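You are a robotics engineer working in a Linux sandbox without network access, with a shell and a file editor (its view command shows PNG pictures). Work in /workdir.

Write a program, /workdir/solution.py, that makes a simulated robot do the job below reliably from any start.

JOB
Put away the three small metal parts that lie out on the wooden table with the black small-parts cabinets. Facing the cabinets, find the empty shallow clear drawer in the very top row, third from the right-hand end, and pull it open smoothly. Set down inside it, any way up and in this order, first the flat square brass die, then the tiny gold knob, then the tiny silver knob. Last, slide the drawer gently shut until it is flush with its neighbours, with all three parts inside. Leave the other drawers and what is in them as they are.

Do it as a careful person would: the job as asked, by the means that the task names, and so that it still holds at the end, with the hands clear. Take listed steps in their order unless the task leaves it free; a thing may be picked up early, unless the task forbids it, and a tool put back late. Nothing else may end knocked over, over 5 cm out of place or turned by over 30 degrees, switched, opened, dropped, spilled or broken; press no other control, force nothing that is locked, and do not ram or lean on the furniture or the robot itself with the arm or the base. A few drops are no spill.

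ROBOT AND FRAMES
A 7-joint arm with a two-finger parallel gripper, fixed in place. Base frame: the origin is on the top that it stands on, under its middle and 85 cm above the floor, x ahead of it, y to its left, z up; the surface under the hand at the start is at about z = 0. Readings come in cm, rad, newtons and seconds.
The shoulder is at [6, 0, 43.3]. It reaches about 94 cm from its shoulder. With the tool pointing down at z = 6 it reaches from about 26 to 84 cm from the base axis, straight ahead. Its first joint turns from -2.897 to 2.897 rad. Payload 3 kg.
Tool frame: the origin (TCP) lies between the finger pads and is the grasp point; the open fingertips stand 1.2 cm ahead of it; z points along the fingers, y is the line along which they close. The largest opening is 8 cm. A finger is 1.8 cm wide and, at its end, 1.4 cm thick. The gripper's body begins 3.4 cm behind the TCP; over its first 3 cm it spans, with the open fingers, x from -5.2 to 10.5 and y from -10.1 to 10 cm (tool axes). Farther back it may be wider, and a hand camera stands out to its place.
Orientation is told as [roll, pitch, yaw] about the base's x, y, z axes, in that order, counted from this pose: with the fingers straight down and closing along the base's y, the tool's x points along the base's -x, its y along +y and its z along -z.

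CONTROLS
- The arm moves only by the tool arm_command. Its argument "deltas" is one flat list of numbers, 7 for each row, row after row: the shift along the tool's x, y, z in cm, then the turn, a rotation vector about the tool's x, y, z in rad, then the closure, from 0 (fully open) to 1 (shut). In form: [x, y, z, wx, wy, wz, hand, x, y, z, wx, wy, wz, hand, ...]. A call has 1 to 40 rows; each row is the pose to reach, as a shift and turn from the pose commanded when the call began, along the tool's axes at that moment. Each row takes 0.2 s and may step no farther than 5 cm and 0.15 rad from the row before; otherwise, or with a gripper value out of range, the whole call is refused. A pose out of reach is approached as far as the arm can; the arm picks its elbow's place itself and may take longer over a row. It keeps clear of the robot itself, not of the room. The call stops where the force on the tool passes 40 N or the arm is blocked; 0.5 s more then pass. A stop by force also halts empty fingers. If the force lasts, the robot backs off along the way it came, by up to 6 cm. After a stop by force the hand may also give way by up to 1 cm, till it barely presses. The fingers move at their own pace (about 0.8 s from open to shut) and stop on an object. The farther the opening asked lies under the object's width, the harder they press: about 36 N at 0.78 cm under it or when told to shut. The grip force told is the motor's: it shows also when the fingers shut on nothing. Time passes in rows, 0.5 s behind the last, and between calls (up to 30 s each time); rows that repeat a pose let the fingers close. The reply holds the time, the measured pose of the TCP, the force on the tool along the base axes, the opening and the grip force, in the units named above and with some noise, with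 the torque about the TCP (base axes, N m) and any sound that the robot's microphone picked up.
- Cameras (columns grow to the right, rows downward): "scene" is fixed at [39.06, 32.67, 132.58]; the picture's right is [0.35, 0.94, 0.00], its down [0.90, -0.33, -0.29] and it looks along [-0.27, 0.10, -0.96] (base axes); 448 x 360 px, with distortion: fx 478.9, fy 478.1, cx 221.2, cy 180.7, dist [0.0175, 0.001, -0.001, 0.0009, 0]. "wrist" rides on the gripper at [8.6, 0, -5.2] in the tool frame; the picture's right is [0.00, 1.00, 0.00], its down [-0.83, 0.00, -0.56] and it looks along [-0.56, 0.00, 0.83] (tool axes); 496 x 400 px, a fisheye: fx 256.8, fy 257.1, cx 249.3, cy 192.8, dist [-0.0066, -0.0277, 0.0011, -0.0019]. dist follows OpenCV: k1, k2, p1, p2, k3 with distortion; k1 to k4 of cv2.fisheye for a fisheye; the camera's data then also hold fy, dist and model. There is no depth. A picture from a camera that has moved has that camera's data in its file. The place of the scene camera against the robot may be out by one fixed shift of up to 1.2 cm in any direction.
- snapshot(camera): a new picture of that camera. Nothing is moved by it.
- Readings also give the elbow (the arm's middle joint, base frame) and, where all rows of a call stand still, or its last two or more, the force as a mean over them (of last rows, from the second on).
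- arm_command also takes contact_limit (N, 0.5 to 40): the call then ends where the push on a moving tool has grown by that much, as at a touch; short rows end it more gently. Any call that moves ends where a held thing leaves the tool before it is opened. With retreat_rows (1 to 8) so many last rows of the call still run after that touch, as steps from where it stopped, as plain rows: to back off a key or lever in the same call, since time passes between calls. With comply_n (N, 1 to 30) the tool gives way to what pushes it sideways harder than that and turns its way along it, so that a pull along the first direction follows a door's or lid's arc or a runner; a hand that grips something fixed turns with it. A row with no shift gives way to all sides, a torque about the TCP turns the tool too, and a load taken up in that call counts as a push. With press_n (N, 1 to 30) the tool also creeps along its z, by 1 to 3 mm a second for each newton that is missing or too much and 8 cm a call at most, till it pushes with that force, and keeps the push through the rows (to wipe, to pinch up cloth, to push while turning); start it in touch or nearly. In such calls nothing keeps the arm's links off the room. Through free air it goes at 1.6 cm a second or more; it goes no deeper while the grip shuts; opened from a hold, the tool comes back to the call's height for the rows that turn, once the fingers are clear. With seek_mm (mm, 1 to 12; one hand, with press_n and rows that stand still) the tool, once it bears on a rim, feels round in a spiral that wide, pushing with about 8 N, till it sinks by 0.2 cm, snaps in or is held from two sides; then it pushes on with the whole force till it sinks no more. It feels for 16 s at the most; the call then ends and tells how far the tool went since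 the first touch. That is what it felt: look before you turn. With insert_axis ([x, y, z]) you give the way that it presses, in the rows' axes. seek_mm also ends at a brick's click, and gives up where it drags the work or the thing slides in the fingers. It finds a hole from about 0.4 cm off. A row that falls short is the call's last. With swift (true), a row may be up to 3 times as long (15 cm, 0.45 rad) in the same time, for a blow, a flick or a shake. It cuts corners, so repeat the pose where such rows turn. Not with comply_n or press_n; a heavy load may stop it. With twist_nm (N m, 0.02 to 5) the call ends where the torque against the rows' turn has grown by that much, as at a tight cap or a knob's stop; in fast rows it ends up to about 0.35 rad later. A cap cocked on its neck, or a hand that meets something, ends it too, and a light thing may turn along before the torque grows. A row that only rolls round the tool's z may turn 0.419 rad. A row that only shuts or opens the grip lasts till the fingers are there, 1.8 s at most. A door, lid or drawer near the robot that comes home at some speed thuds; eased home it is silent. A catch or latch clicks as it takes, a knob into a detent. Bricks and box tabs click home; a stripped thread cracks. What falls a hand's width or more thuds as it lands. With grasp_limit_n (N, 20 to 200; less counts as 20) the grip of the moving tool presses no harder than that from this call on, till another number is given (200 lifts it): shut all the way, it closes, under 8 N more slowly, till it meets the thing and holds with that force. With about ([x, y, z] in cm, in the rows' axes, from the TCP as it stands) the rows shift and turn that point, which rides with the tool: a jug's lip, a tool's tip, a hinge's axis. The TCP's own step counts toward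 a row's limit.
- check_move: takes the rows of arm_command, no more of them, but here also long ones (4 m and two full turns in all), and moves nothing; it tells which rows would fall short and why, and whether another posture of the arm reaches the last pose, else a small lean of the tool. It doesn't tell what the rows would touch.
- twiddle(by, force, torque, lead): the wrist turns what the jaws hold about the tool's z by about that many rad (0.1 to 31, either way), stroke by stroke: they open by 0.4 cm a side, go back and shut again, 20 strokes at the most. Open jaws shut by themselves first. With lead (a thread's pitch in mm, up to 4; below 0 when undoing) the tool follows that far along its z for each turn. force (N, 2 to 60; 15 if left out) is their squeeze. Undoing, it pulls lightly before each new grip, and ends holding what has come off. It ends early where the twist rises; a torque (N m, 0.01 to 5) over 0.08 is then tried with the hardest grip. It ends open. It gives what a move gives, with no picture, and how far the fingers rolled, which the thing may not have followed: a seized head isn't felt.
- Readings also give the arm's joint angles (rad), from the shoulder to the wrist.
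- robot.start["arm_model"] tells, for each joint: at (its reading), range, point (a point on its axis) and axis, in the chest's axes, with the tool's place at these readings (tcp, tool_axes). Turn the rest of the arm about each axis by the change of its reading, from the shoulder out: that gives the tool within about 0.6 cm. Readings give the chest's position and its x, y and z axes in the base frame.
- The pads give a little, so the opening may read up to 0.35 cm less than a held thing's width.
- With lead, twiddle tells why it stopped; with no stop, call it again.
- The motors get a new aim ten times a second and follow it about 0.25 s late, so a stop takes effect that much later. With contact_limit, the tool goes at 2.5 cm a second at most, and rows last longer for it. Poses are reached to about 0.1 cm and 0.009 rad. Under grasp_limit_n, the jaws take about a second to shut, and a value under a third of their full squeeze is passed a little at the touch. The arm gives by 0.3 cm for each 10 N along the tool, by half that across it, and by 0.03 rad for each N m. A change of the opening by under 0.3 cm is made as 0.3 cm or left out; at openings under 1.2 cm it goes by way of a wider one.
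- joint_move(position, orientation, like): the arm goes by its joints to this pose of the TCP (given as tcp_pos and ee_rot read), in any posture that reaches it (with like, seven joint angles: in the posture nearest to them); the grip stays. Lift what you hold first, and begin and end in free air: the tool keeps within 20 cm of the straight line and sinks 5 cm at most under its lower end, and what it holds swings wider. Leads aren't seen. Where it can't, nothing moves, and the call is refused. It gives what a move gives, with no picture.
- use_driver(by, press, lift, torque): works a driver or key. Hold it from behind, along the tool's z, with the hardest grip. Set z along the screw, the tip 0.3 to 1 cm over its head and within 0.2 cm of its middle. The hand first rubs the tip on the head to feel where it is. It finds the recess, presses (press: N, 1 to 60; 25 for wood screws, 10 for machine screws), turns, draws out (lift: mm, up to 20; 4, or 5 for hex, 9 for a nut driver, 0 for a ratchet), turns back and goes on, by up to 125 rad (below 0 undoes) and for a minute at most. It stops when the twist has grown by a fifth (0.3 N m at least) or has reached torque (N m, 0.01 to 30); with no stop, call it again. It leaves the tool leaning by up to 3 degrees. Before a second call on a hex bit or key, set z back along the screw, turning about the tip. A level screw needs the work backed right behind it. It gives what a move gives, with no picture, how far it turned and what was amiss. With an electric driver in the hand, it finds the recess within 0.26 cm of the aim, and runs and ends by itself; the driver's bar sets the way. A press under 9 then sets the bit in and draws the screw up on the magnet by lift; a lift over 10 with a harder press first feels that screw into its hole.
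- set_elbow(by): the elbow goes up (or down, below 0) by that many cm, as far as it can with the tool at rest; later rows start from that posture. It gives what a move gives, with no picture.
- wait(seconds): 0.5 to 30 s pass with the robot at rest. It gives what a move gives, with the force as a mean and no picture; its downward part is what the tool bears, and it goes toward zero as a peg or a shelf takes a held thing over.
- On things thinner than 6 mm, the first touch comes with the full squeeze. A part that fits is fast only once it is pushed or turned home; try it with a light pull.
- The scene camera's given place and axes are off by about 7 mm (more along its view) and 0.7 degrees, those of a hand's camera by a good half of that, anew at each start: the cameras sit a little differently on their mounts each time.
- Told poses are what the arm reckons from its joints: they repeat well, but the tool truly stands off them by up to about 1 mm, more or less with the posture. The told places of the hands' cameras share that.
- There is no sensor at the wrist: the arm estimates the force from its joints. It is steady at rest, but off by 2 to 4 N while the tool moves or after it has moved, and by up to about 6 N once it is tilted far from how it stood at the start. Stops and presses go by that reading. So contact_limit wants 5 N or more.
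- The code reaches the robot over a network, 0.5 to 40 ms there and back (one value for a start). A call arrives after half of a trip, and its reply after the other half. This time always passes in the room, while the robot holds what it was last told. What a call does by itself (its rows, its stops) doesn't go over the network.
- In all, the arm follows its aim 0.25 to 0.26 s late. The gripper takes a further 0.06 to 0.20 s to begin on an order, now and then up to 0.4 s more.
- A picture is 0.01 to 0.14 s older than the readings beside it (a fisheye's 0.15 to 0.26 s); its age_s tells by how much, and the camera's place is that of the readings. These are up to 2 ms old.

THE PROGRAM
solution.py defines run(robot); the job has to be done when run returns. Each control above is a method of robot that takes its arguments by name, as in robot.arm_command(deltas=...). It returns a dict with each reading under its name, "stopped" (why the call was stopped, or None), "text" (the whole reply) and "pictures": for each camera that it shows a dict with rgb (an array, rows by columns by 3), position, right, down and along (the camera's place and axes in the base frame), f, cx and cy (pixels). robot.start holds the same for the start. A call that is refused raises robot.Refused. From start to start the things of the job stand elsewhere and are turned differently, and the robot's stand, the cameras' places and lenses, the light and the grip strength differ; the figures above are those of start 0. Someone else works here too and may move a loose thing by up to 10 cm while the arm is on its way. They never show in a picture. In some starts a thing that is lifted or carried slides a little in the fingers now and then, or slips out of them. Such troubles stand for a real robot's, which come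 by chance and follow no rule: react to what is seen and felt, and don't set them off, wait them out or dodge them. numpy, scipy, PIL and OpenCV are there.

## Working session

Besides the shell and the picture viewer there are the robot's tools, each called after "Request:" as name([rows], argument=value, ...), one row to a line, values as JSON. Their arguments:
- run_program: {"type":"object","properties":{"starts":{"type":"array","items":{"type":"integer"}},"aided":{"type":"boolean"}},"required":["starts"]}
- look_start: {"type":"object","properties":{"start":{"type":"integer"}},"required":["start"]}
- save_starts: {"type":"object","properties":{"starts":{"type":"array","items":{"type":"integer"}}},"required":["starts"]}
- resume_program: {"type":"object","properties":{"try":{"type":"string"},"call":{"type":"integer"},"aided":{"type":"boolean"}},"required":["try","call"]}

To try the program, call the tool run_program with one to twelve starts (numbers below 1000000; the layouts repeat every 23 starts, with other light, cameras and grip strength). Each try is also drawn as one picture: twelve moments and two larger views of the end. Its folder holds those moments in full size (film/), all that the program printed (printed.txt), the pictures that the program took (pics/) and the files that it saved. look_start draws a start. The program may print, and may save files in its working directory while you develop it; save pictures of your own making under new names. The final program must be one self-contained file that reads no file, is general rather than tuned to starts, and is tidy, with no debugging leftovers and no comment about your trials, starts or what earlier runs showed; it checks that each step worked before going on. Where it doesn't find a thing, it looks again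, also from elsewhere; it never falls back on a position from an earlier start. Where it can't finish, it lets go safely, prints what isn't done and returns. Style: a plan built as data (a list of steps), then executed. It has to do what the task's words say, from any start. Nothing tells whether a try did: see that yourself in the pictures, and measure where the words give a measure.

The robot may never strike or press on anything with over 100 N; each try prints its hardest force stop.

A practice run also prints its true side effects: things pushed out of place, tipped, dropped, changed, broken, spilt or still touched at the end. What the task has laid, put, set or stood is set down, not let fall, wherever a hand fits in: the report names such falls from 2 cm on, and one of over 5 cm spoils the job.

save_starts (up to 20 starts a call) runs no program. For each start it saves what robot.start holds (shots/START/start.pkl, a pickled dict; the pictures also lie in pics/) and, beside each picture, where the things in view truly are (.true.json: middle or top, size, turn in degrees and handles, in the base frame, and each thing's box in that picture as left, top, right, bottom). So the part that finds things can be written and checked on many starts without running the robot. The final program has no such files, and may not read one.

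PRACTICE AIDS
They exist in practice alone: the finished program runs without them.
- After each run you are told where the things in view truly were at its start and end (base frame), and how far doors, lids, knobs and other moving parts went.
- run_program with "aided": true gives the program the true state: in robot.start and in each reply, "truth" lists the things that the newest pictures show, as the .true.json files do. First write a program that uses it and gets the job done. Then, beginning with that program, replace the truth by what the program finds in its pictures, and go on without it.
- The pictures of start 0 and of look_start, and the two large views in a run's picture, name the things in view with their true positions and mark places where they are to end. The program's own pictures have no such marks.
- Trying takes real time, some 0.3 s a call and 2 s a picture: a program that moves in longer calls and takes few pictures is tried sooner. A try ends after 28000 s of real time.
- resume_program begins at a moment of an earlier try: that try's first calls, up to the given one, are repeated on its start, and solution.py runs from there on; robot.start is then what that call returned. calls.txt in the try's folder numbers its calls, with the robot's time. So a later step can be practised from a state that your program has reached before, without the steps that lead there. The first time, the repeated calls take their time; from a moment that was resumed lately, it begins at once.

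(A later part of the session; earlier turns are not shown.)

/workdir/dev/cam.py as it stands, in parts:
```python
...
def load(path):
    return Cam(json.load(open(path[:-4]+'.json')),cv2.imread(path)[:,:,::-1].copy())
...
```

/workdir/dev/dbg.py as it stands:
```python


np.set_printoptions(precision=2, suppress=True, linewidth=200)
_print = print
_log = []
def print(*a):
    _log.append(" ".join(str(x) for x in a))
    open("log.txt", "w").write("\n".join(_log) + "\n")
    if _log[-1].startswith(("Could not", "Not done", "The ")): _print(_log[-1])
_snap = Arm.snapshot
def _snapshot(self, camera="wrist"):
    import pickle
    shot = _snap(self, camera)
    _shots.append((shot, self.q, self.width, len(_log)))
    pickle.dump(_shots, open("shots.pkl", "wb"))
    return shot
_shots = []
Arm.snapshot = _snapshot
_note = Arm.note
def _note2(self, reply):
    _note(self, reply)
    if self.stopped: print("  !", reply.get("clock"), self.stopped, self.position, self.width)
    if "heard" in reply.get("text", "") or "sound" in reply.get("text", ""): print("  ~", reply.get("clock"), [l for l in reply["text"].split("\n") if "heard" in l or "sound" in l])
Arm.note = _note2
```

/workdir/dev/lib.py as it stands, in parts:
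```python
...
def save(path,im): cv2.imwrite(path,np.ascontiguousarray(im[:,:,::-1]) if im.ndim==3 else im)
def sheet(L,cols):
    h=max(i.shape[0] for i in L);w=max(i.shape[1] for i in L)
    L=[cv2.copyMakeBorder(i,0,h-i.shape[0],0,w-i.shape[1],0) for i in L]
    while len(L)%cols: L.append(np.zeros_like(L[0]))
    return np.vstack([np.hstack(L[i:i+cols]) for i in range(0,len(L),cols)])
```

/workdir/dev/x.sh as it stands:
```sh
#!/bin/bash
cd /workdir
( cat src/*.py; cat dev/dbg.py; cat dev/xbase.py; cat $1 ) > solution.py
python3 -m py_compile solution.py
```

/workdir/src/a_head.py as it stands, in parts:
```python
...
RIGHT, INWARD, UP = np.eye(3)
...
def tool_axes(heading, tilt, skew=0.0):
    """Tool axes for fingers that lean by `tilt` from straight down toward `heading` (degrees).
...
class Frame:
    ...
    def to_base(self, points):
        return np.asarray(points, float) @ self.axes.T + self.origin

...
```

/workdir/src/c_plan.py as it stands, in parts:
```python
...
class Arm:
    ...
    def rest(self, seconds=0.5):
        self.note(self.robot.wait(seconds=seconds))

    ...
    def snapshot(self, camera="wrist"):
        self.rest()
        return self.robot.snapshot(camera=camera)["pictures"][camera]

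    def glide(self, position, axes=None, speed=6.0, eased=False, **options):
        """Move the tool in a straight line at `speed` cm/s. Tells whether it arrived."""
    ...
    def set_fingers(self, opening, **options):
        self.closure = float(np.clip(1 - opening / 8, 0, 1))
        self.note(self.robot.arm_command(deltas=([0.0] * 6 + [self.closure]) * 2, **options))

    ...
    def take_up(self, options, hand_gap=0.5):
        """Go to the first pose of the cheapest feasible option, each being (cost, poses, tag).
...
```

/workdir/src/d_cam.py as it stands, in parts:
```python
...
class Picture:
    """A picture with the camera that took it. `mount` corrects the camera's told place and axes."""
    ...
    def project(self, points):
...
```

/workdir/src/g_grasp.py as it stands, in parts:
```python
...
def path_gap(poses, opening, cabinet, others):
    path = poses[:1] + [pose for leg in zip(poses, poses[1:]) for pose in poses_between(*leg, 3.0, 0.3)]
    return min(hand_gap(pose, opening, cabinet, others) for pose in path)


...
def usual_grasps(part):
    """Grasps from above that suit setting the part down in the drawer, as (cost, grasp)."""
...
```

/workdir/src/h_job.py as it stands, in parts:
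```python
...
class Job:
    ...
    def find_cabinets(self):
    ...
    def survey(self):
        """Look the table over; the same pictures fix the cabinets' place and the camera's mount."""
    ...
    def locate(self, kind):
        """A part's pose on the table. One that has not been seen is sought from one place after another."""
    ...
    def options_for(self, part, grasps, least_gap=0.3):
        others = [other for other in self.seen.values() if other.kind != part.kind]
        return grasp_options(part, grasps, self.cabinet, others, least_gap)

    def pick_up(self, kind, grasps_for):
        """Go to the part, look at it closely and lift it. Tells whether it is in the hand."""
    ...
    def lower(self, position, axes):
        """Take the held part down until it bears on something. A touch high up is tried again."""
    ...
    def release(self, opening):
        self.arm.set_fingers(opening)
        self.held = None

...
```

View /workdir/runs/028_start2/film.png

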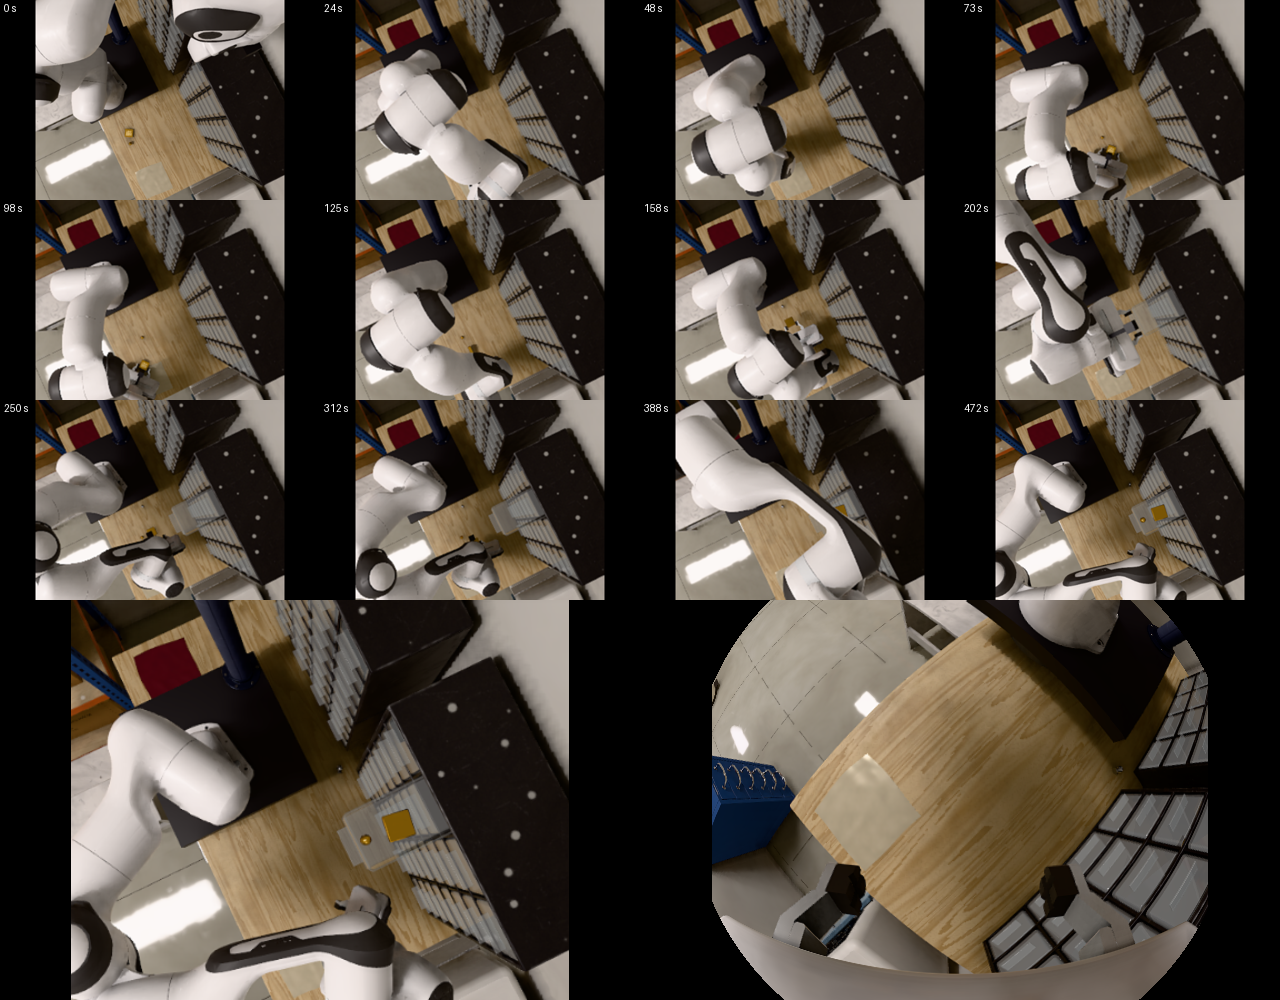

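```bash
cd /workdir && python3 - <<'EOF'
import sys; sys.path.insert(0,'dev')
from lib import *
S=pickle.load(open('runs/028_start2/shots.pkl','rb'))
log=open('runs/028_start2/log.txt').read().split('\n')
for i,s in enumerate(S): print(i, np.round(s[0]['position'],1), log[s[3]][:90] if s[3]<len(log) else '')
EOF
```

```text
0 [43.7 10.3 55. ] refit [30.06 31.97 -0.  ] [ 0.47 -0.03 -0.35  0.   -0.   -0.  ] 83
1 [43.3  7.7 40.1] refit [30.06 31.97 -0.  ] [ 0.47 -0.03 -0.35  0.   -0.   -0.  ] 83
2 [41.5 14.8 38. ] refit [30.06 31.97 -0.  ] [ 0.47 -0.03 -0.35  0.   -0.   -0.  ] 83
3 [37.3  4.8 36.1] refit [30.06 31.97 -0.  ] [ 0.47 -0.03 -0.35  0.   -0.   -0.  ] 83
4 [49.4 -0.2 30.1] refit [30.06 31.97 -0.  ] [ 0.47 -0.03 -0.35  0.   -0.   -0.  ] 83
5 [33.1 11.2 18.6] found 1 Part(kind='silver', centre=array([ 9.06, 11.55,  1.45]), angle=None, score=np.floa
6 [26.2 -0.7 18. ] close Grasp(heading=np.int64(150), tilt=33, skew=0, reach=0.5) Part(kind='die', centre=arr
7 [37.8  6.  28. ] found 1 Part(kind='die', centre=array([37.95,  5.87,  0.6 ]), angle=np.int64(45), score=np
8 [47.7 -4.  16.4] close Grasp(heading=np.int64(135), tilt=55, skew=0, reach=0.5) Part(kind='die', centre=arr
9 [43.3  0.5 28. ] found 1 Part(kind='die', centre=array([40.53,  2.94,  0.6 ]), angle=np.int64(40), score=np
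10 [49.4 -7.8 16.4] close Grasp(heading=np.int64(130), tilt=55, skew=0, reach=0.5) Part(kind='die', centre=arr
11 [37.9  6.  28. ] found 1 Part(kind='die', centre=array([37.91,  5.77,  2.  ]), angle=np.int64(-1), score=np
12 [37.7  0.5 19. ] close Grasp(heading=np.int64(269), tilt=15, skew=0, reach=2.3) Part(kind='die', centre=arr
13 [29.9 10.  28.1]   ! 165.4 stopped in row 16: the force on the tool changed by as much as was asked; the co
14 [32.9 11.5 18.6] lowered [0.02 0.05 0.22] 3.98 None
15 [29.9 24.5 70.2] found 1 Part(kind='die', centre=array([30.34,  9.95,  0.6 ]), angle=np.int64(0), score=np.
16 [30.1 18.4 68.7] tab 5.54 [ 3.99  3.31 -0.1 ] [ 0.15 -1.68 56.77]
17 [30.7  9.9 18. ] pulled 5.54 [-3.6   0.29 -1.2 ] [ -0.   -13.93  56.76]
18 [30.2  9.8 28.1] grip 6.15 stopped in row 8: the force on the tool changed by as much as was asked; the com
19 [30.7  9.8 18. ] lift 6.15 None
20 [30.2  9.9 28.1] grip 6.15 stopped in row 9: the force on the tool changed by as much as was asked; the com
21 [30.7  9.7 18. ] lift 6.15 None
22 [30.2  9.9 28.1] grip 6.15 stopped in row 8: the force on the tool changed by as much as was asked; the com
23 [30.7  9.8 18.1] lift 6.15 None
24 [30.2  9.9 28. ] grip 6.15 stopped in row 8: the force on the tool changed by as much as was asked; the com
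25 [30.8  9.8 18.1] lift 6.15 None
26 [35.1  9.9 28.1] lift 0.0 None
27 [32.   9.5 18. ] dropped at [35.3   9.88  9.  ]
28 [30.1 18.4 68.7] lowered [0.01 0.04 0.18] 3.98 None
29 [22.5 -4.7 14.2] mismatch [-1.14  1.07  2.25  1.8  -0.69  1.9   1.45] [-0.31 -0.3  -0.02  0.03  0.27 -0.18 
30 [21.8  2.7 14.2] changed 19.1
31 [30.1 18.4 68.7] carried 1.4 None
32 [20.5 11.4 18.3] lowered [-0.03 -0.04 -0.03] 1.4 None
33 [22.5 11.5 28.1] lift 0.0 None
34 [21.1 11.  18.2] dropped at [22.61 11.51  8.33]
35 [30.2 18.4 68.7] carried 0.0 None
36 [37.3 18.  28. ] dropped at [37.34 22.51 64.8 ]
37 [50.   0.  30.1] changed 0.0
38 [37.9  5.  36.1] found 1 Part(kind='silver', centre=array([13.7 , 28.05,  0.75]), angle=np.int64(157), scor
```

```bash
cd /workdir && python3 - <<'EOF'
import sys; sys.path.insert(0,'dev')
from lib import *
S=pickle.load(open('runs/028_start2/shots.pkl','rb'))
L=[]
for i,p in ((17,(30.4,7.5,1)),(25,(30.4,7.5,1)),(32,(17,11.4,1.4)),(33,(21.4,11.2,1.4)),(34,(21.4,11.2,1.4)),(38,(13.5,28,1.2))):
    P=Picture(S[i][0]); u,v=P.project(np.array(p)).astype(int); r=90 if i<30 else 30
    im=cv2.copyMakeBorder(P.rgb,100,100,100,100,0)[v+100-r:v+100+r,u+100-r:u+100+r]
    L.append(cv2.resize(im,(400,400),interpolation=cv2.INTER_CUBIC))
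save('/tmp/s.png',sheet(L,3))
EOF
```

```text
(no output)
```

View /tmp/s.png

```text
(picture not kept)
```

```bash
cd /workdir && cat dev/xbase.py dev/reg.py && cat dev/e7.py | head -50 && grep -h "^grip 1\.\|^grip 2\." runs/0[12]*/log.txt | awk '{print $2}' | sort | uniq -c
```

```text
def xjob(robot, frame=(30.2, 32.15, 0)):
    job = Job(robot)
    job.arm.planner = Planner(Frame(*frame))
    job.use_frame(Frame(*frame))
    job.arm.planner.margin = 2.5
    return job, job.arm
def skewed(t, rho=0, psi=0):
    return tool_axes(180 + psi, t) @ turn([np.radians(rho), 0, 0])
def limit(arm, p0, R, d, n=39):
    """first row that falls short when going from p0 along d"""
    import re
    rv = rotvec_of(arm.axes.T @ R)
    rows = [np.r_[(p0 + d * i - arm.position) @ arm.axes, rv, arm.closure] for i in range(n)]
    text = arm.robot.check_move(deltas=np.ravel(rows).tolist())["text"]
    m = re.search(r"fall short: row (\d+)", text)
    if not m: return None, text
    k = int(m.group(1)) - 1
    s = re.search(r"\(row \d+: (.*?); short by ([\d.]+)", text)
    return p0 + d * k, s.groups() if s else text
def truth(arm, name=None):
    arm.rest()
    r = arm.robot.snapshot(camera="wrist")
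    _shots.append((r["pictures"]["wrist"], arm.q, arm.width, len(_log)))
    import pickle; pickle.dump(_shots, open("shots.pkl", "wb"))
    T = r["truth"]["things"] if isinstance(r["truth"], dict) else r["truth"]
    T = [t for t in T if t["name"] in ("brass die", "lid knob")]
    for t in T: print("   T", t)
    return T
def through(arm, poses, step=0.25, **kw):
    path, last = [], (arm.position, arm.axes)
    for p in poses:
        path += poses_between(last, p, step, 0.04); last = p
    rows = [np.r_[(p - arm.position) @ arm.axes, rotvec_of(arm.axes.T @ R), arm.closure] for p, R in path]
    print("rows", len(rows))
    arm.note(arm.robot.arm_command(deltas=np.ravel(rows).tolist(), **kw))
    print(arm.position, arm.force)
import sys,time; sys.path.insert(0,'/workdir/dev')
from lib import *
from multiprocessing import Pool
P=pickle.load(open('/workdir/dev/parts.pkl','rb')); P[20].insert(1,('k',[8.4,10.0,1.1],0))
def one(run):
    S=pickle.load(open(f'/workdir/runs/{run}/shots.pkl','rb')); s=int(run.split('start')[1])%23
    F,m,n=locate_exactly(true_frame(s),[x[0] for x in S[:5]],np.zeros(6))
    V=[TableView(Picture(x[0],m),x[1],F) for x in S[2:5]]
    seen={}; out=run
    for k in NAMES:
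        p=spot(V,k,[(q.centre,3.3 if o=='die' else 1.4) for o,q in seen.items()],0.3)
        if p:
            seen[k]=p; e=min(np.linalg.norm(p.centre[:2]-t[1][:2]) for t in P[s] if (t[0]=='brass die')==(k=='die'))
            out+=f' | {k} err {e:.2f} z {p.centre[2]:.2f} sc {p.score:.2f}'
        else: out+=f' | {k} none'
    return out
if __name__=='__main__':
    runs=[os.path.basename(d) for a in sys.argv[1:] for d in sorted(glob.glob(f'/workdir/runs/{a}*'))]
    with Pool(4) as p: print('\n'.join(p.map(one,runs)))
def run(robot):
    a=Arm(robot)
    H=np.array([40.2,31.2,56.5]); n=np.array([0,-1.,0]); up=np.array([0,0,1.]); rt=np.array([1.,0,0]); O=np.array([40.2,32.15,0])
    def tilt(d): d=np.radians(d); return frame(-n*np.cos(d)-up*np.sin(d),up*np.cos(d)-n*np.sin(d))
    def jm(p,R,seed=None):
        q,ok=ik(np.array(p,float),R,a.r['joint angles'] if seed is None else seed); a.jm(p,R,q[0])
    def probe(name,p,v,g=None,L=3):
        a.go(p,g=g,hold=3); r=a.go(a.p+np.array(v)*L,step=L/39,contact_limit=5); print('PROBE',name,np.round(r['tcp_pos']-O,2),r['ft_force'],r['ft_torque'],bool(r['stopped']),[t['now'] for t in robot.snapshot(camera='wrist')['truth'] if t['name']=='third top second small parts cabinet drawer'] if 0 else ''); a.go(p)
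    a.go(H+n*14,tilt(30)); a.go(H+n*5,tilt(15))
    probe('front',O+n*3.2+up*54.6,-n,g=1)
    probe('tab',O+n*4.2+up*56.7,-n,g=1)
    a.go(g=0,hold=4)
    a.go(H+n*0.7,step=1); a.go(g=1,hold=5,grasp_limit_n=40)
    a.go(a.p+n*11.5,step=0.6); r=a.go(a.p+n*2,step=0.06,contact_limit=5); print('PROBE end',r['tcp_pos']-H-n*0.7,r['ft_force'])
    a.go(g=0,hold=4); a.go(a.p+n*3); a.go(a.p+up*10)
    a.go(O+n*7+up*66,frame(-up,-rt),g=1)
    probe('top',O-n*3+up*63,-up,g=1); a.go(O+n*7+up*66)
    probe('along w4',O+n*6.5+up*58,-up,g=0.5)
    probe('along w4 side',O+n*6.5+up*57.5,rt,g=0.5,L=4)
    a.go(O+n*7+up*66); a.go(R=frame(-up,n))
    probe('across w1.6',O+n*8+up*58,-up,g=0.8,L=3.9)
    probe('across w1.6 side',O+n*8+up*56.3,rt,g=0.8,L=2)
    probe('across w1.6 side',O+n*8+up*56.3,-rt,g=0.8,L=2)
    a.go(O+n*8+up*62)
    probe('across w4',O+n*8+up*60,-up,g=0.5,L=3.9)
    a.go(O+n*7+up*66)
      1 1.2
      1 1.33
      4 1.34
      3 1.36
      2 1.37
      1 1.38
      6 1.39
      9 1.4
      4 1.41
      2 1.43
      2 1.44
```

```bash
cd /workdir && grep -B1 -A3 "^grip 1\.3[0-7]\|^grip 1\.2 " runs/0[12]*/log.txt | sed -e 's/np\.\(float\|int\)[0-9]*//g; s/Part(kind=//g; s/array//g; s/centre=//g; s/\([0-9]\.[0-9][0-9]\)[0-9]*/\1/g; s/runs.//; s/.log.txt//' | grep "close\|grip\|lift\|carr" | cut -c1-190
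```

```text
014_start3-close Grasp(heading=(-133.81), tilt=0) 'silver', ([25.85,  8.68,  1.45]), angle=None, score=(0.72))
014_start3:grip 1.37 None [25.83  8.66  1.99] [25.85  8.68  1.95]
014_start3-lift 1.37 None
014_start3-carried 1.37 None
015_start0-close Grasp(heading=(-90.63), tilt=0) 'gold', ([27.47, 20.98,  1.45]), angle=None, score=(0.88))
015_start0:grip 1.34 None [27.44 20.98  1.97] [27.47 20.98  1.95]
015_start0-lift 1.34 None
015_start0-carried 1.34 None
015_start0-close Grasp(heading=(-108.44), tilt=0) 'silver', ([40.93, 40.77,  1.45]), angle=None, score=(0.76))
015_start0:grip 1.34 None [40.89 40.71  1.92] [40.93 40.77  1.95]
015_start0-lift 1.34 None
015_start0-carried 1.34 None
015_start12-close Grasp(heading=(75.17), tilt=33) 'gold', ([  0.24, -21.85,   1.45]), angle=None, score=(0.92))
015_start12:grip 1.36 None [  0.19 -22.07   1.79] [  0.17 -22.11   1.87]
015_start12-lift 1.36 None
015_start12-carried 1.36 None
026_start20-close Grasp(heading=(184), tilt=33, skew=0, reach=0.5) 'die', ([38.38, 11.05,  0.6 ]), angle=(0), score=(0.43))
026_start20:grip 1.2 None [39.43 11.08  1.75] [39.47 11.05  1.75]
026_start20-lift 6.22 None
026_start20-close Grasp(heading=(266), tilt=20, skew=0, reach=0.5) 'die', ([38.38, 12.85,  0.6 ]), angle=(1), score=(0.42))
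026_start6-close Grasp(heading=180, tilt=54, skew=0, reach=0.5) 'silver', ([11.45, 10.64,  1.45]), angle=None, score=(0.71))
026_start6:grip 1.36 None [11.86 10.6   1.76] [11.85 10.64  1.75]
026_start6-lift 1.36 None
026_start7-close Grasp(heading=180, tilt=56, skew=-10, reach=0.7) 'gold', ([11.16, -8.22,  1.45]), angle=None, score=(0.66))
026_start7:grip 1.33 None [11.74 -8.32  2.39] [11.73 -8.34  2.38]
026_start7-lift 1.33 None
026_start7-close Grasp(heading=(-169.20), tilt=33, skew=0, reach=0.5) 'silver', ([23.87,  3.59,  1.45]), angle=None, score=(0.64))
026_start7:grip 1.37 None [24.19  3.62  1.83] [24.13  3.64  1.87]
026_start7-lift 1.37 None
026_start7-carried 1.37 None
028_start19-close Grasp(heading=180, tilt=56, skew=-15, reach=0.7) 'gold', ([11.26, -7.77,  1.45]), angle=None, score=(0.72))
028_start19:grip 1.34 None [11.83 -7.99  2.49] [11.82 -7.96  2.5 ]
028_start19-lift 1.34 None
028_start19-close Grasp(heading=(161.72), tilt=0, skew=0, reach=0.5) 'gold', ([38.11,  2.44,  1.45]), angle=None, score=(0.73))
028_start19:grip 1.36 None [38.08  2.43  1.92] [38.11  2.44  1.95]
028_start19-lift 1.36 None
028_start19-carried 1.36 None
028_start2-close Grasp(heading=(-144.00), tilt=33, skew=0, reach=0.5) 'silver', ([21.36, 11.22,  1.45]), angle=None, score=(0.66))
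028_start2:grip 1.34 None [21.61 11.36  1.84] [21.58 11.38  1.87]
028_start2-lift 1.34 None
```

```bash
cd /workdir && cat > dev/e8.py <<'EOF'
def run(robot):
    import pickle
    job = Job(robot); arm = job.arm
    job.find_cabinets(); job.survey()
    data = []
    rng = np.random.default_rng(int(abs(arm.q.sum()) * 1000))
    def grab(kind):
        arm.rest()
        r = robot.snapshot(camera="wrist")
        T = r["truth"]["things"] if isinstance(r["truth"], dict) else r["truth"]
        T = [t for t in T if t["name"] == "lid knob"]
        data.append((kind, r["pictures"]["wrist"], arm.q, job.mount, job.cabinet.pose, T))
        pickle.dump(data, open("data.pkl", "wb"))
    for kind, cloth in (("gold", rng.random() < 0.3), ("silver", rng.random() < 0.5)):
        job.locate(kind)
        if not job.pick_up(kind, lambda p: [g for g in usual_grasps(p) if g[1].tilt == 0]):
            continue
        place = job.cabinet.to_base((20, -30, 0) if cloth else (rng.uniform(0, 10), rng.uniform(-22, -16), 0))
        opts = [(rng.random(), [(place + z * UP, tool_axes(h, 62)) for z in (8, 2.0)], None) for h in range(0, 360, 30)]
        opts = [o for o in opts if path_gap(o[1], 4, job.cabinet, job.seen.values()) > 0.5]
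        got = arm.take_up(opts)
        if not got: continue
        job.lower(*got[0][1]); job.release(3.8); arm.glide(*got[0][0]); arm.set_fingers(8)
        job.clues[kind] = place
        part = job.locate(kind); grab(kind)
        part = part._replace(angle=None, centre=part.centre * (1, 1, 0) + 1.45 * UP)
        for tilt in (0, 0, 18, 33, 48):
            gs = [(3 * rng.random(), g) for c, g in usual_grasps(part) if g.tilt == tilt]
            if arm.take_up(job.options_for(part, gs)): grab(kind)
EOF
dev/x.sh dev/e8.py
```

```text
(no output)
```

Request:
run_program(starts=[1,3,9], aided=true)

```text
start 1: the program ran to its end; ended at 100 s after 72 calls; force stops 0; side effects: box knob is still touched; picture: runs/029_start1/film.png
truly, at the start (base frame, cm): third top second small parts cabinet drawer middle [49.2, 6.6, 54.9], slid to 0.0 (shut 0.0, open 12.5); brass die middle [19.1, -24.3, 0.6], turned -178.0 degrees; lid knob middle [31.6, -27.8, 1.1], turned -120.0 degrees; lid knob middle [7.8, -20.0, 1.1], turned 167.0 degrees; third top third small parts cabinet drawer middle [56.1, -0.3, 54.9], slid to 0.0 (shut 0.0, open 12.5); third top right small parts cabinet drawer middle [63.0, -7.1, 54.9], slid to 0.0 (shut 0.0, open 12.5); third second third small parts cabinet drawer middle [56.1, -0.3, 47.6], slid to 0.0 (shut 0.0, open 12.5); third second right small parts cabinet drawer middle [63.0, -7.1, 47.6], slid to 0.0 (shut 0.0, open 12.5); third second second small parts cabinet drawer middle [49.2, 6.6, 47.6], slid to 0.0 (shut 0.0, open 12.5); third top left small parts cabinet drawer middle [42.4, 13.5, 54.9], slid to 0.0 (shut 0.0, open 12.5); third third third small parts cabinet drawer middle [56.1, -0.3, 40.3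], slid to 0.0 (shut 0.0, open 12.5); third third right small parts cabinet drawer middle [63.0, -7.1, 40.3], slid to 0.0 (shut 0.0, open 12.5); third second left small parts cabinet drawer middle [42.4, 13.5, 47.6], slid to 0.0 (shut 0.0, open 12.5); third third second small parts cabinet drawer middle [49.2, 6.6, 40.3], slid to 0.0 (shut 0.0, open 12.5); third third left small parts cabinet drawer middle [42.4, 13.5, 40.3], slid to 0.0 (shut 0.0, open 12.5); third bottom third small parts cabinet drawer middle [56.1, -0.3, 33.0], slid to 0.0 (shut 0.0, open 12.5)
truly, at the end (base frame, cm): third top second small parts cabinet drawer middle [49.2, 6.6, 54.9], slid to 0.0 (shut 0.0, open 12.5); brass die middle [19.1, -24.3, 0.6], turned -178.0 degrees; lid knob middle [37.0, -34.2, 0.8], turned -32.0 degrees; lid knob middle [7.6, -20.0, 8.1], turned 165.0 degrees; store table spares drawer middle [11.2, -5.8, -12.7], slid to 0.0 (shut 0.0, open 32.0); satin lining middle [37.0, -36.1, 0.1], its own corners [[47.1, -36.5, 0.1], [37.6, -26.5, 0.1], [27.4, -35.6, 0.1], [36.9, -45.6, 0.2]], 100% lying open
truly, parts that move: third top second small parts cabinet drawer slides from 0 (shut) to 125 (open) mm: 0 at the start, 0 to 0 on the way, 0 at the end; third top third small parts cabinet drawer slides from 0 (shut) to 125 (open) mm: 0 at the start, 0 to 0 on the way, 0 at the end; third top right small parts cabinet drawer slides from 0 (shut) to 125 (open) mm: 0 at the start, 0 to 0 on the way, 0 at the end; third second third small parts cabinet drawer slides from 0 (shut) to 125 (open) mm: 0 at the start, 0 to 0 on the way, 0 at the end; third second right small parts cabinet drawer slides from 0 (shut) to 125 (open) mm: 0 at the start, 0 to 0 on the way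, 0 at the end; third second second small parts cabinet drawer slides from 0 (shut) to 125 (open) mm: 0 at the start, 0 to 0 on the way, 0 at the end; third top left small parts cabinet drawer slides from 0 (shut) to 125 (open) mm: 0 at the start, 0 to 0 on the way, 0 at the end; third third third small parts cabinet drawer slides from 0 (shut) to 125 (open) mm: 0 at the start, 0 to 0 on the way, 0 at the end

start 3: the program ran to its end; ended at 187 s after 141 calls; force stops 0; side effects: none; picture: runs/029_start3/film.png
truly, at the start (base frame, cm): third top second small parts cabinet drawer middle [40.2, 39.5, 54.9], slid to 0.0 (shut 0.0, open 12.5); brass die middle [38.2, -3.5, 0.6], turned 38.0 degrees; third top second small parts cabinet drawer inside top [40.2, 39.7, 53.2], turned 0.0 degrees; lid knob middle [29.4, -6.2, 1.1], turned 80.0 degrees; lid knob middle [25.9, 8.9, 1.1], turned -74.0 degrees; third top third small parts cabinet drawer middle [49.9, 39.5, 54.9], slid to 0.0 (shut 0.0, open 12.5); lid knob middle [49.9, 39.6, 54.3], turned 180.0 degrees; third top right small parts cabinet drawer middle [59.6, 39.5, 54.9], slid to 0.0 (shut 0.0, open 12.5)
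truly, at the end (base frame, cm): third top second small parts cabinet drawer middle [40.2, 39.5, 54.9], slid to 0.0 (shut 0.0, open 12.5); brass die middle [38.2, -3.5, 0.6], turned 38.0 degrees; lid knob middle [60.5, 2.5, 0.8], turned -147.0 degrees; satin lining middle [61.8, 0.6, 0.1], its own corners [[69.2, 7.5, 0.1], [55.4, 7.8, 0.1], [54.6, -5.9, 0.1], [68.4, -6.2, 0.2]], 100% lying open; third right small parts cabinet drawer middle [59.6, 39.5, 10.2], slid to 0.0 (shut 0.0, open 12.5); third third small parts cabinet drawer middle [49.9, 39.5, 10.2], slid to 0.0 (shut 0.0, open 12.5); bottom right small parts cabinet drawer middle [59.6, 39.5, 2.9], slid to 0.0 (shut 0.0, open 12.5); bottom third small parts cabinet drawer middle [49.9, 39.5, 2.9], slid to 0.0 (shut 0.0, open 12.5); second right small parts cabinet drawer middle [59.6, 39.5, 17.5], slid to 0.0 (shut 0.0, open 12.5); second third small parts cabinet drawer middle [49.9, 39.5, 17.5], slid to 0.0 (shut 0.0, open 12.5); third second small parts cabinet drawer middle [40.2, 39.5, 10.2], slid to 0.0 (shut 0.0, open 12.5); bottom second small parts cabinet drawer middle [40.2, 39.5, 2.9], slid to 0.0 (shut 0.0, open 12.5); top right small parts cabinet drawer middle [59.6, 39.5, 24.8], slid to 0.0 (shut 0.0, open 12.5); top third small parts cabinet drawer middle [49.9, 39.5, 24.8], slid to 0.0 (shut 0.0, open 12.5); second second small parts cabinet drawer middle [40.2, 39.5, 17.5], slid to 0.0 (shut 0.0, open 12.5); top second small parts cabinet drawer middle [40.2, 39.5, 24.8], slid to 0.0 (shut 0.0, open 12.5)
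truly, parts that move: third top second small parts cabinet drawer slides from 0 (shut) to 125 (open) mm: 0 at the start, 0 to 0 on the way, 0 at the end; third top third small parts cabinet drawer slides from 0 (shut) to 125 (open) mm: 0 at the start, 0 to 0 on the way, 0 at the end; third top right small parts cabinet drawer slides from 0 (shut) to 125 (open) mm: 0 at the start, 0 to 0 on the way, 0 at the end; third second third small parts cabinet drawer slides from 0 (shut) to 125 (open) mm: 0 at the start, 0 to 0 on the way, 0 at the end; third second second small parts cabinet drawer slides from 0 (shut) to 125 (open) mm: 0 at the start, 0 to 0 on the way, 0 at the end; third second right small parts cabinet drawer slides from 0 (shut) to 125 (open) mm: 0 at the start, 0 to 0 on the way, 0 at the end; third third third small parts cabinet drawer slides from 0 (shut) to 125 (open) mm: 0 at the start, 0 to 0 on the way, 0 at the end; third third second small parts cabinet drawer slides from 0 (shut) to 125 (open) mm: 0 at the start, 0 to 0 on the way, 0 at the end

start 9: the program ran to its end; ended at 101 s after 75 calls; force stops 0; side effects: none; picture: runs/029_start9/film.png
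truly, at the start (base frame, cm): third top second small parts cabinet drawer middle [7.5, 63.4, 54.9], slid to 0.0 (shut 0.0, open 12.5); brass die middle [20.9, 33.4, 0.6], turned -98.0 degrees; lid knob middle [22.2, 19.2, 1.1], turned 56.0 degrees; lid knob middle [19.9, 14.1, 1.1], turned -69.0 degrees; fourth top third small parts cabinet drawer middle [-17.4, 38.4, 54.9], slid to 0.0 (shut 0.0, open 12.5); fourth top right small parts cabinet drawer middle [-10.6, 45.3, 54.9], slid to 0.0 (shut 0.0, open 12.5); fourth top second small parts cabinet drawer middle [-24.3, 31.6, 54.9], slid to 0.0 (shut 0.0, open 12.5); fourth second third small parts cabinet drawer middle [-17.4, 38.4, 47.6], slid to 0.0 (shut 0.0, open 12.5); fourth second right small parts cabinet drawer middle [-10.6, 45.3, 47.6], slid to 0.0 (shut 0.0, open 12.5); third top left small parts cabinet drawer middle [0.7, 56.5, 54.9], slid to 0.0 (shut 0.0, open 12.5); fourth second second small parts cabinet drawer middle [-24.3, 31.6, 47.6], slid to 0.0 (shut 0.0, open 12.5); fourth third third small parts cabinet drawer middle [-17.4, 38.4, 40.3], slid to 0.0 (shut 0.0, open 12.5); fourth third right small parts cabinet drawer middle [-10.6, 45.3, 40.3], slid to 0.0 (shut 0.0, open 12.5); third second left small parts cabinet drawer middle [0.7, 56.5, 47.6], slid to 0.0 (shut 0.0, open 12.5); fourth second left small parts cabinet drawer middle [-31.1, 24.7, 47.6], slid to 0.0 (shut 0.0, open 12.5); fourth third second small parts cabinet drawer middle [-24.3, 31.6, 40.3], slid to 0.0 (shut 0.0, open 12.5)
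truly, at the end (base frame, cm): third top second small parts cabinet drawer middle [7.5, 63.4, 54.9], slid to 0.0 (shut 0.0, open 12.5); brass die middle [20.9, 33.4, 0.6], turned -98.0 degrees; lid knob middle [27.2, 44.1, 0.8], turned -62.0 degrees; lid knob middle [19.9, 14.1, 1.1], turned -69.0 degrees; store table spares drawer middle [19.9, 25.3, -12.7], slid to 0.0 (shut 0.0, open 32.0); second third right small parts cabinet drawer middle [-10.6, 45.3, 10.2], slid to 0.0 (shut 0.0, open 12.5); second bottom right small parts cabinet drawer middle [-10.6, 45.3, 2.9], slid to 0.0 (shut 0.0, open 12.5); second second right small parts cabinet drawer middle [-10.6, 45.3, 17.5], slid to 0.0 (shut 0.0, open 12.5); clasp peg plate middle [-10.7, 45.4, 1.6], turned -135.0 degrees; second third third small parts cabinet drawer middle [-17.4, 38.4, 10.2], slid to 0.0 (shut 0.0, open 12.5)
truly, parts that move: third top second small parts cabinet drawer slides from 0 (shut) to 125 (open) mm: 0 at the start, 0 to 0 on the way, 0 at the end; fourth top third small parts cabinet drawer slides from 0 (shut) to 125 (open) mm: 0 at the start, 0 to 0 on the way, 0 at the end; fourth top right small parts cabinet drawer slides from 0 (shut) to 125 (open) mm: 0 at the start, 0 to 0 on the way, 0 at the end; fourth top second small parts cabinet drawer slides from 0 (shut) to 125 (open) mm: 0 at the start, 0 to 0 on the way, 0 at the end; fourth second third small parts cabinet drawer slides from 0 (shut) to 125 (open) mm: 0 at the start, 0 to 0 on the way, 0 at the end; fourth second right small parts cabinet drawer slides from 0 (shut) to 125 (open) mm: 0 at the start, 0 to 0 on the way, 0 at the end; third top left small parts cabinet drawer slides from 0 (shut) to 125 (open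) mm: 0 at the start, 0 to 0 on the way, 0 at the end; fourth second second small parts cabinet drawer slides from 0 (shut) to 125 (open) mm: 0 at the start, 0 to 0 on the way, 0 at the end
```

```bash
cd /workdir && cat > dev/lying.py <<'EOF'
import sys; sys.path.insert(0,'/workdir/dev')
from lib import *
def cases():
    out=[]
    for d in sorted(glob.glob('/workdir/runs/*/data.pkl')):
        for kind,shot,q,mount,pose,T in pickle.load(open(d,'rb')):
            T=[t for t in T if t['centre'][2]<0.95] if T and 'centre' in T[0] else T
            out.append((d.split('/')[-2],kind,shot,q,mount,pose,T))
    return out
if __name__=='__main__':
    C=cases(); print(C[0][-1]); L=[]
    for run,kind,shot,q,mount,pose,T in C:
        P=Picture(shot,mount)
        t=min(T,key=lambda t:np.linalg.norm(P.project(np.array(t['centre']))-P.centre))
        u,v=P.project(np.array(t['centre'])).astype(int); r=30
        im=cv2.copyMakeBorder(P.rgb,100,100,100,100,0)[v+100-r:v+100+r,u+100-r:u+100+r]
        L.append(cv2.resize(im,(200,200),interpolation=cv2.INTER_CUBIC))
    save('/tmp/s.png',sheet(L,6))
EOF
python3 dev/lying.py
```

```text
[{'name': 'lid knob', 'centre': [37.0, -34.2, 0.8], 'size': [1.6, 1.5, 2.2], 'yaw': -32.0, 'tilt': 90, 'foot_top_z': [-0.3, 1.9]}]
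```

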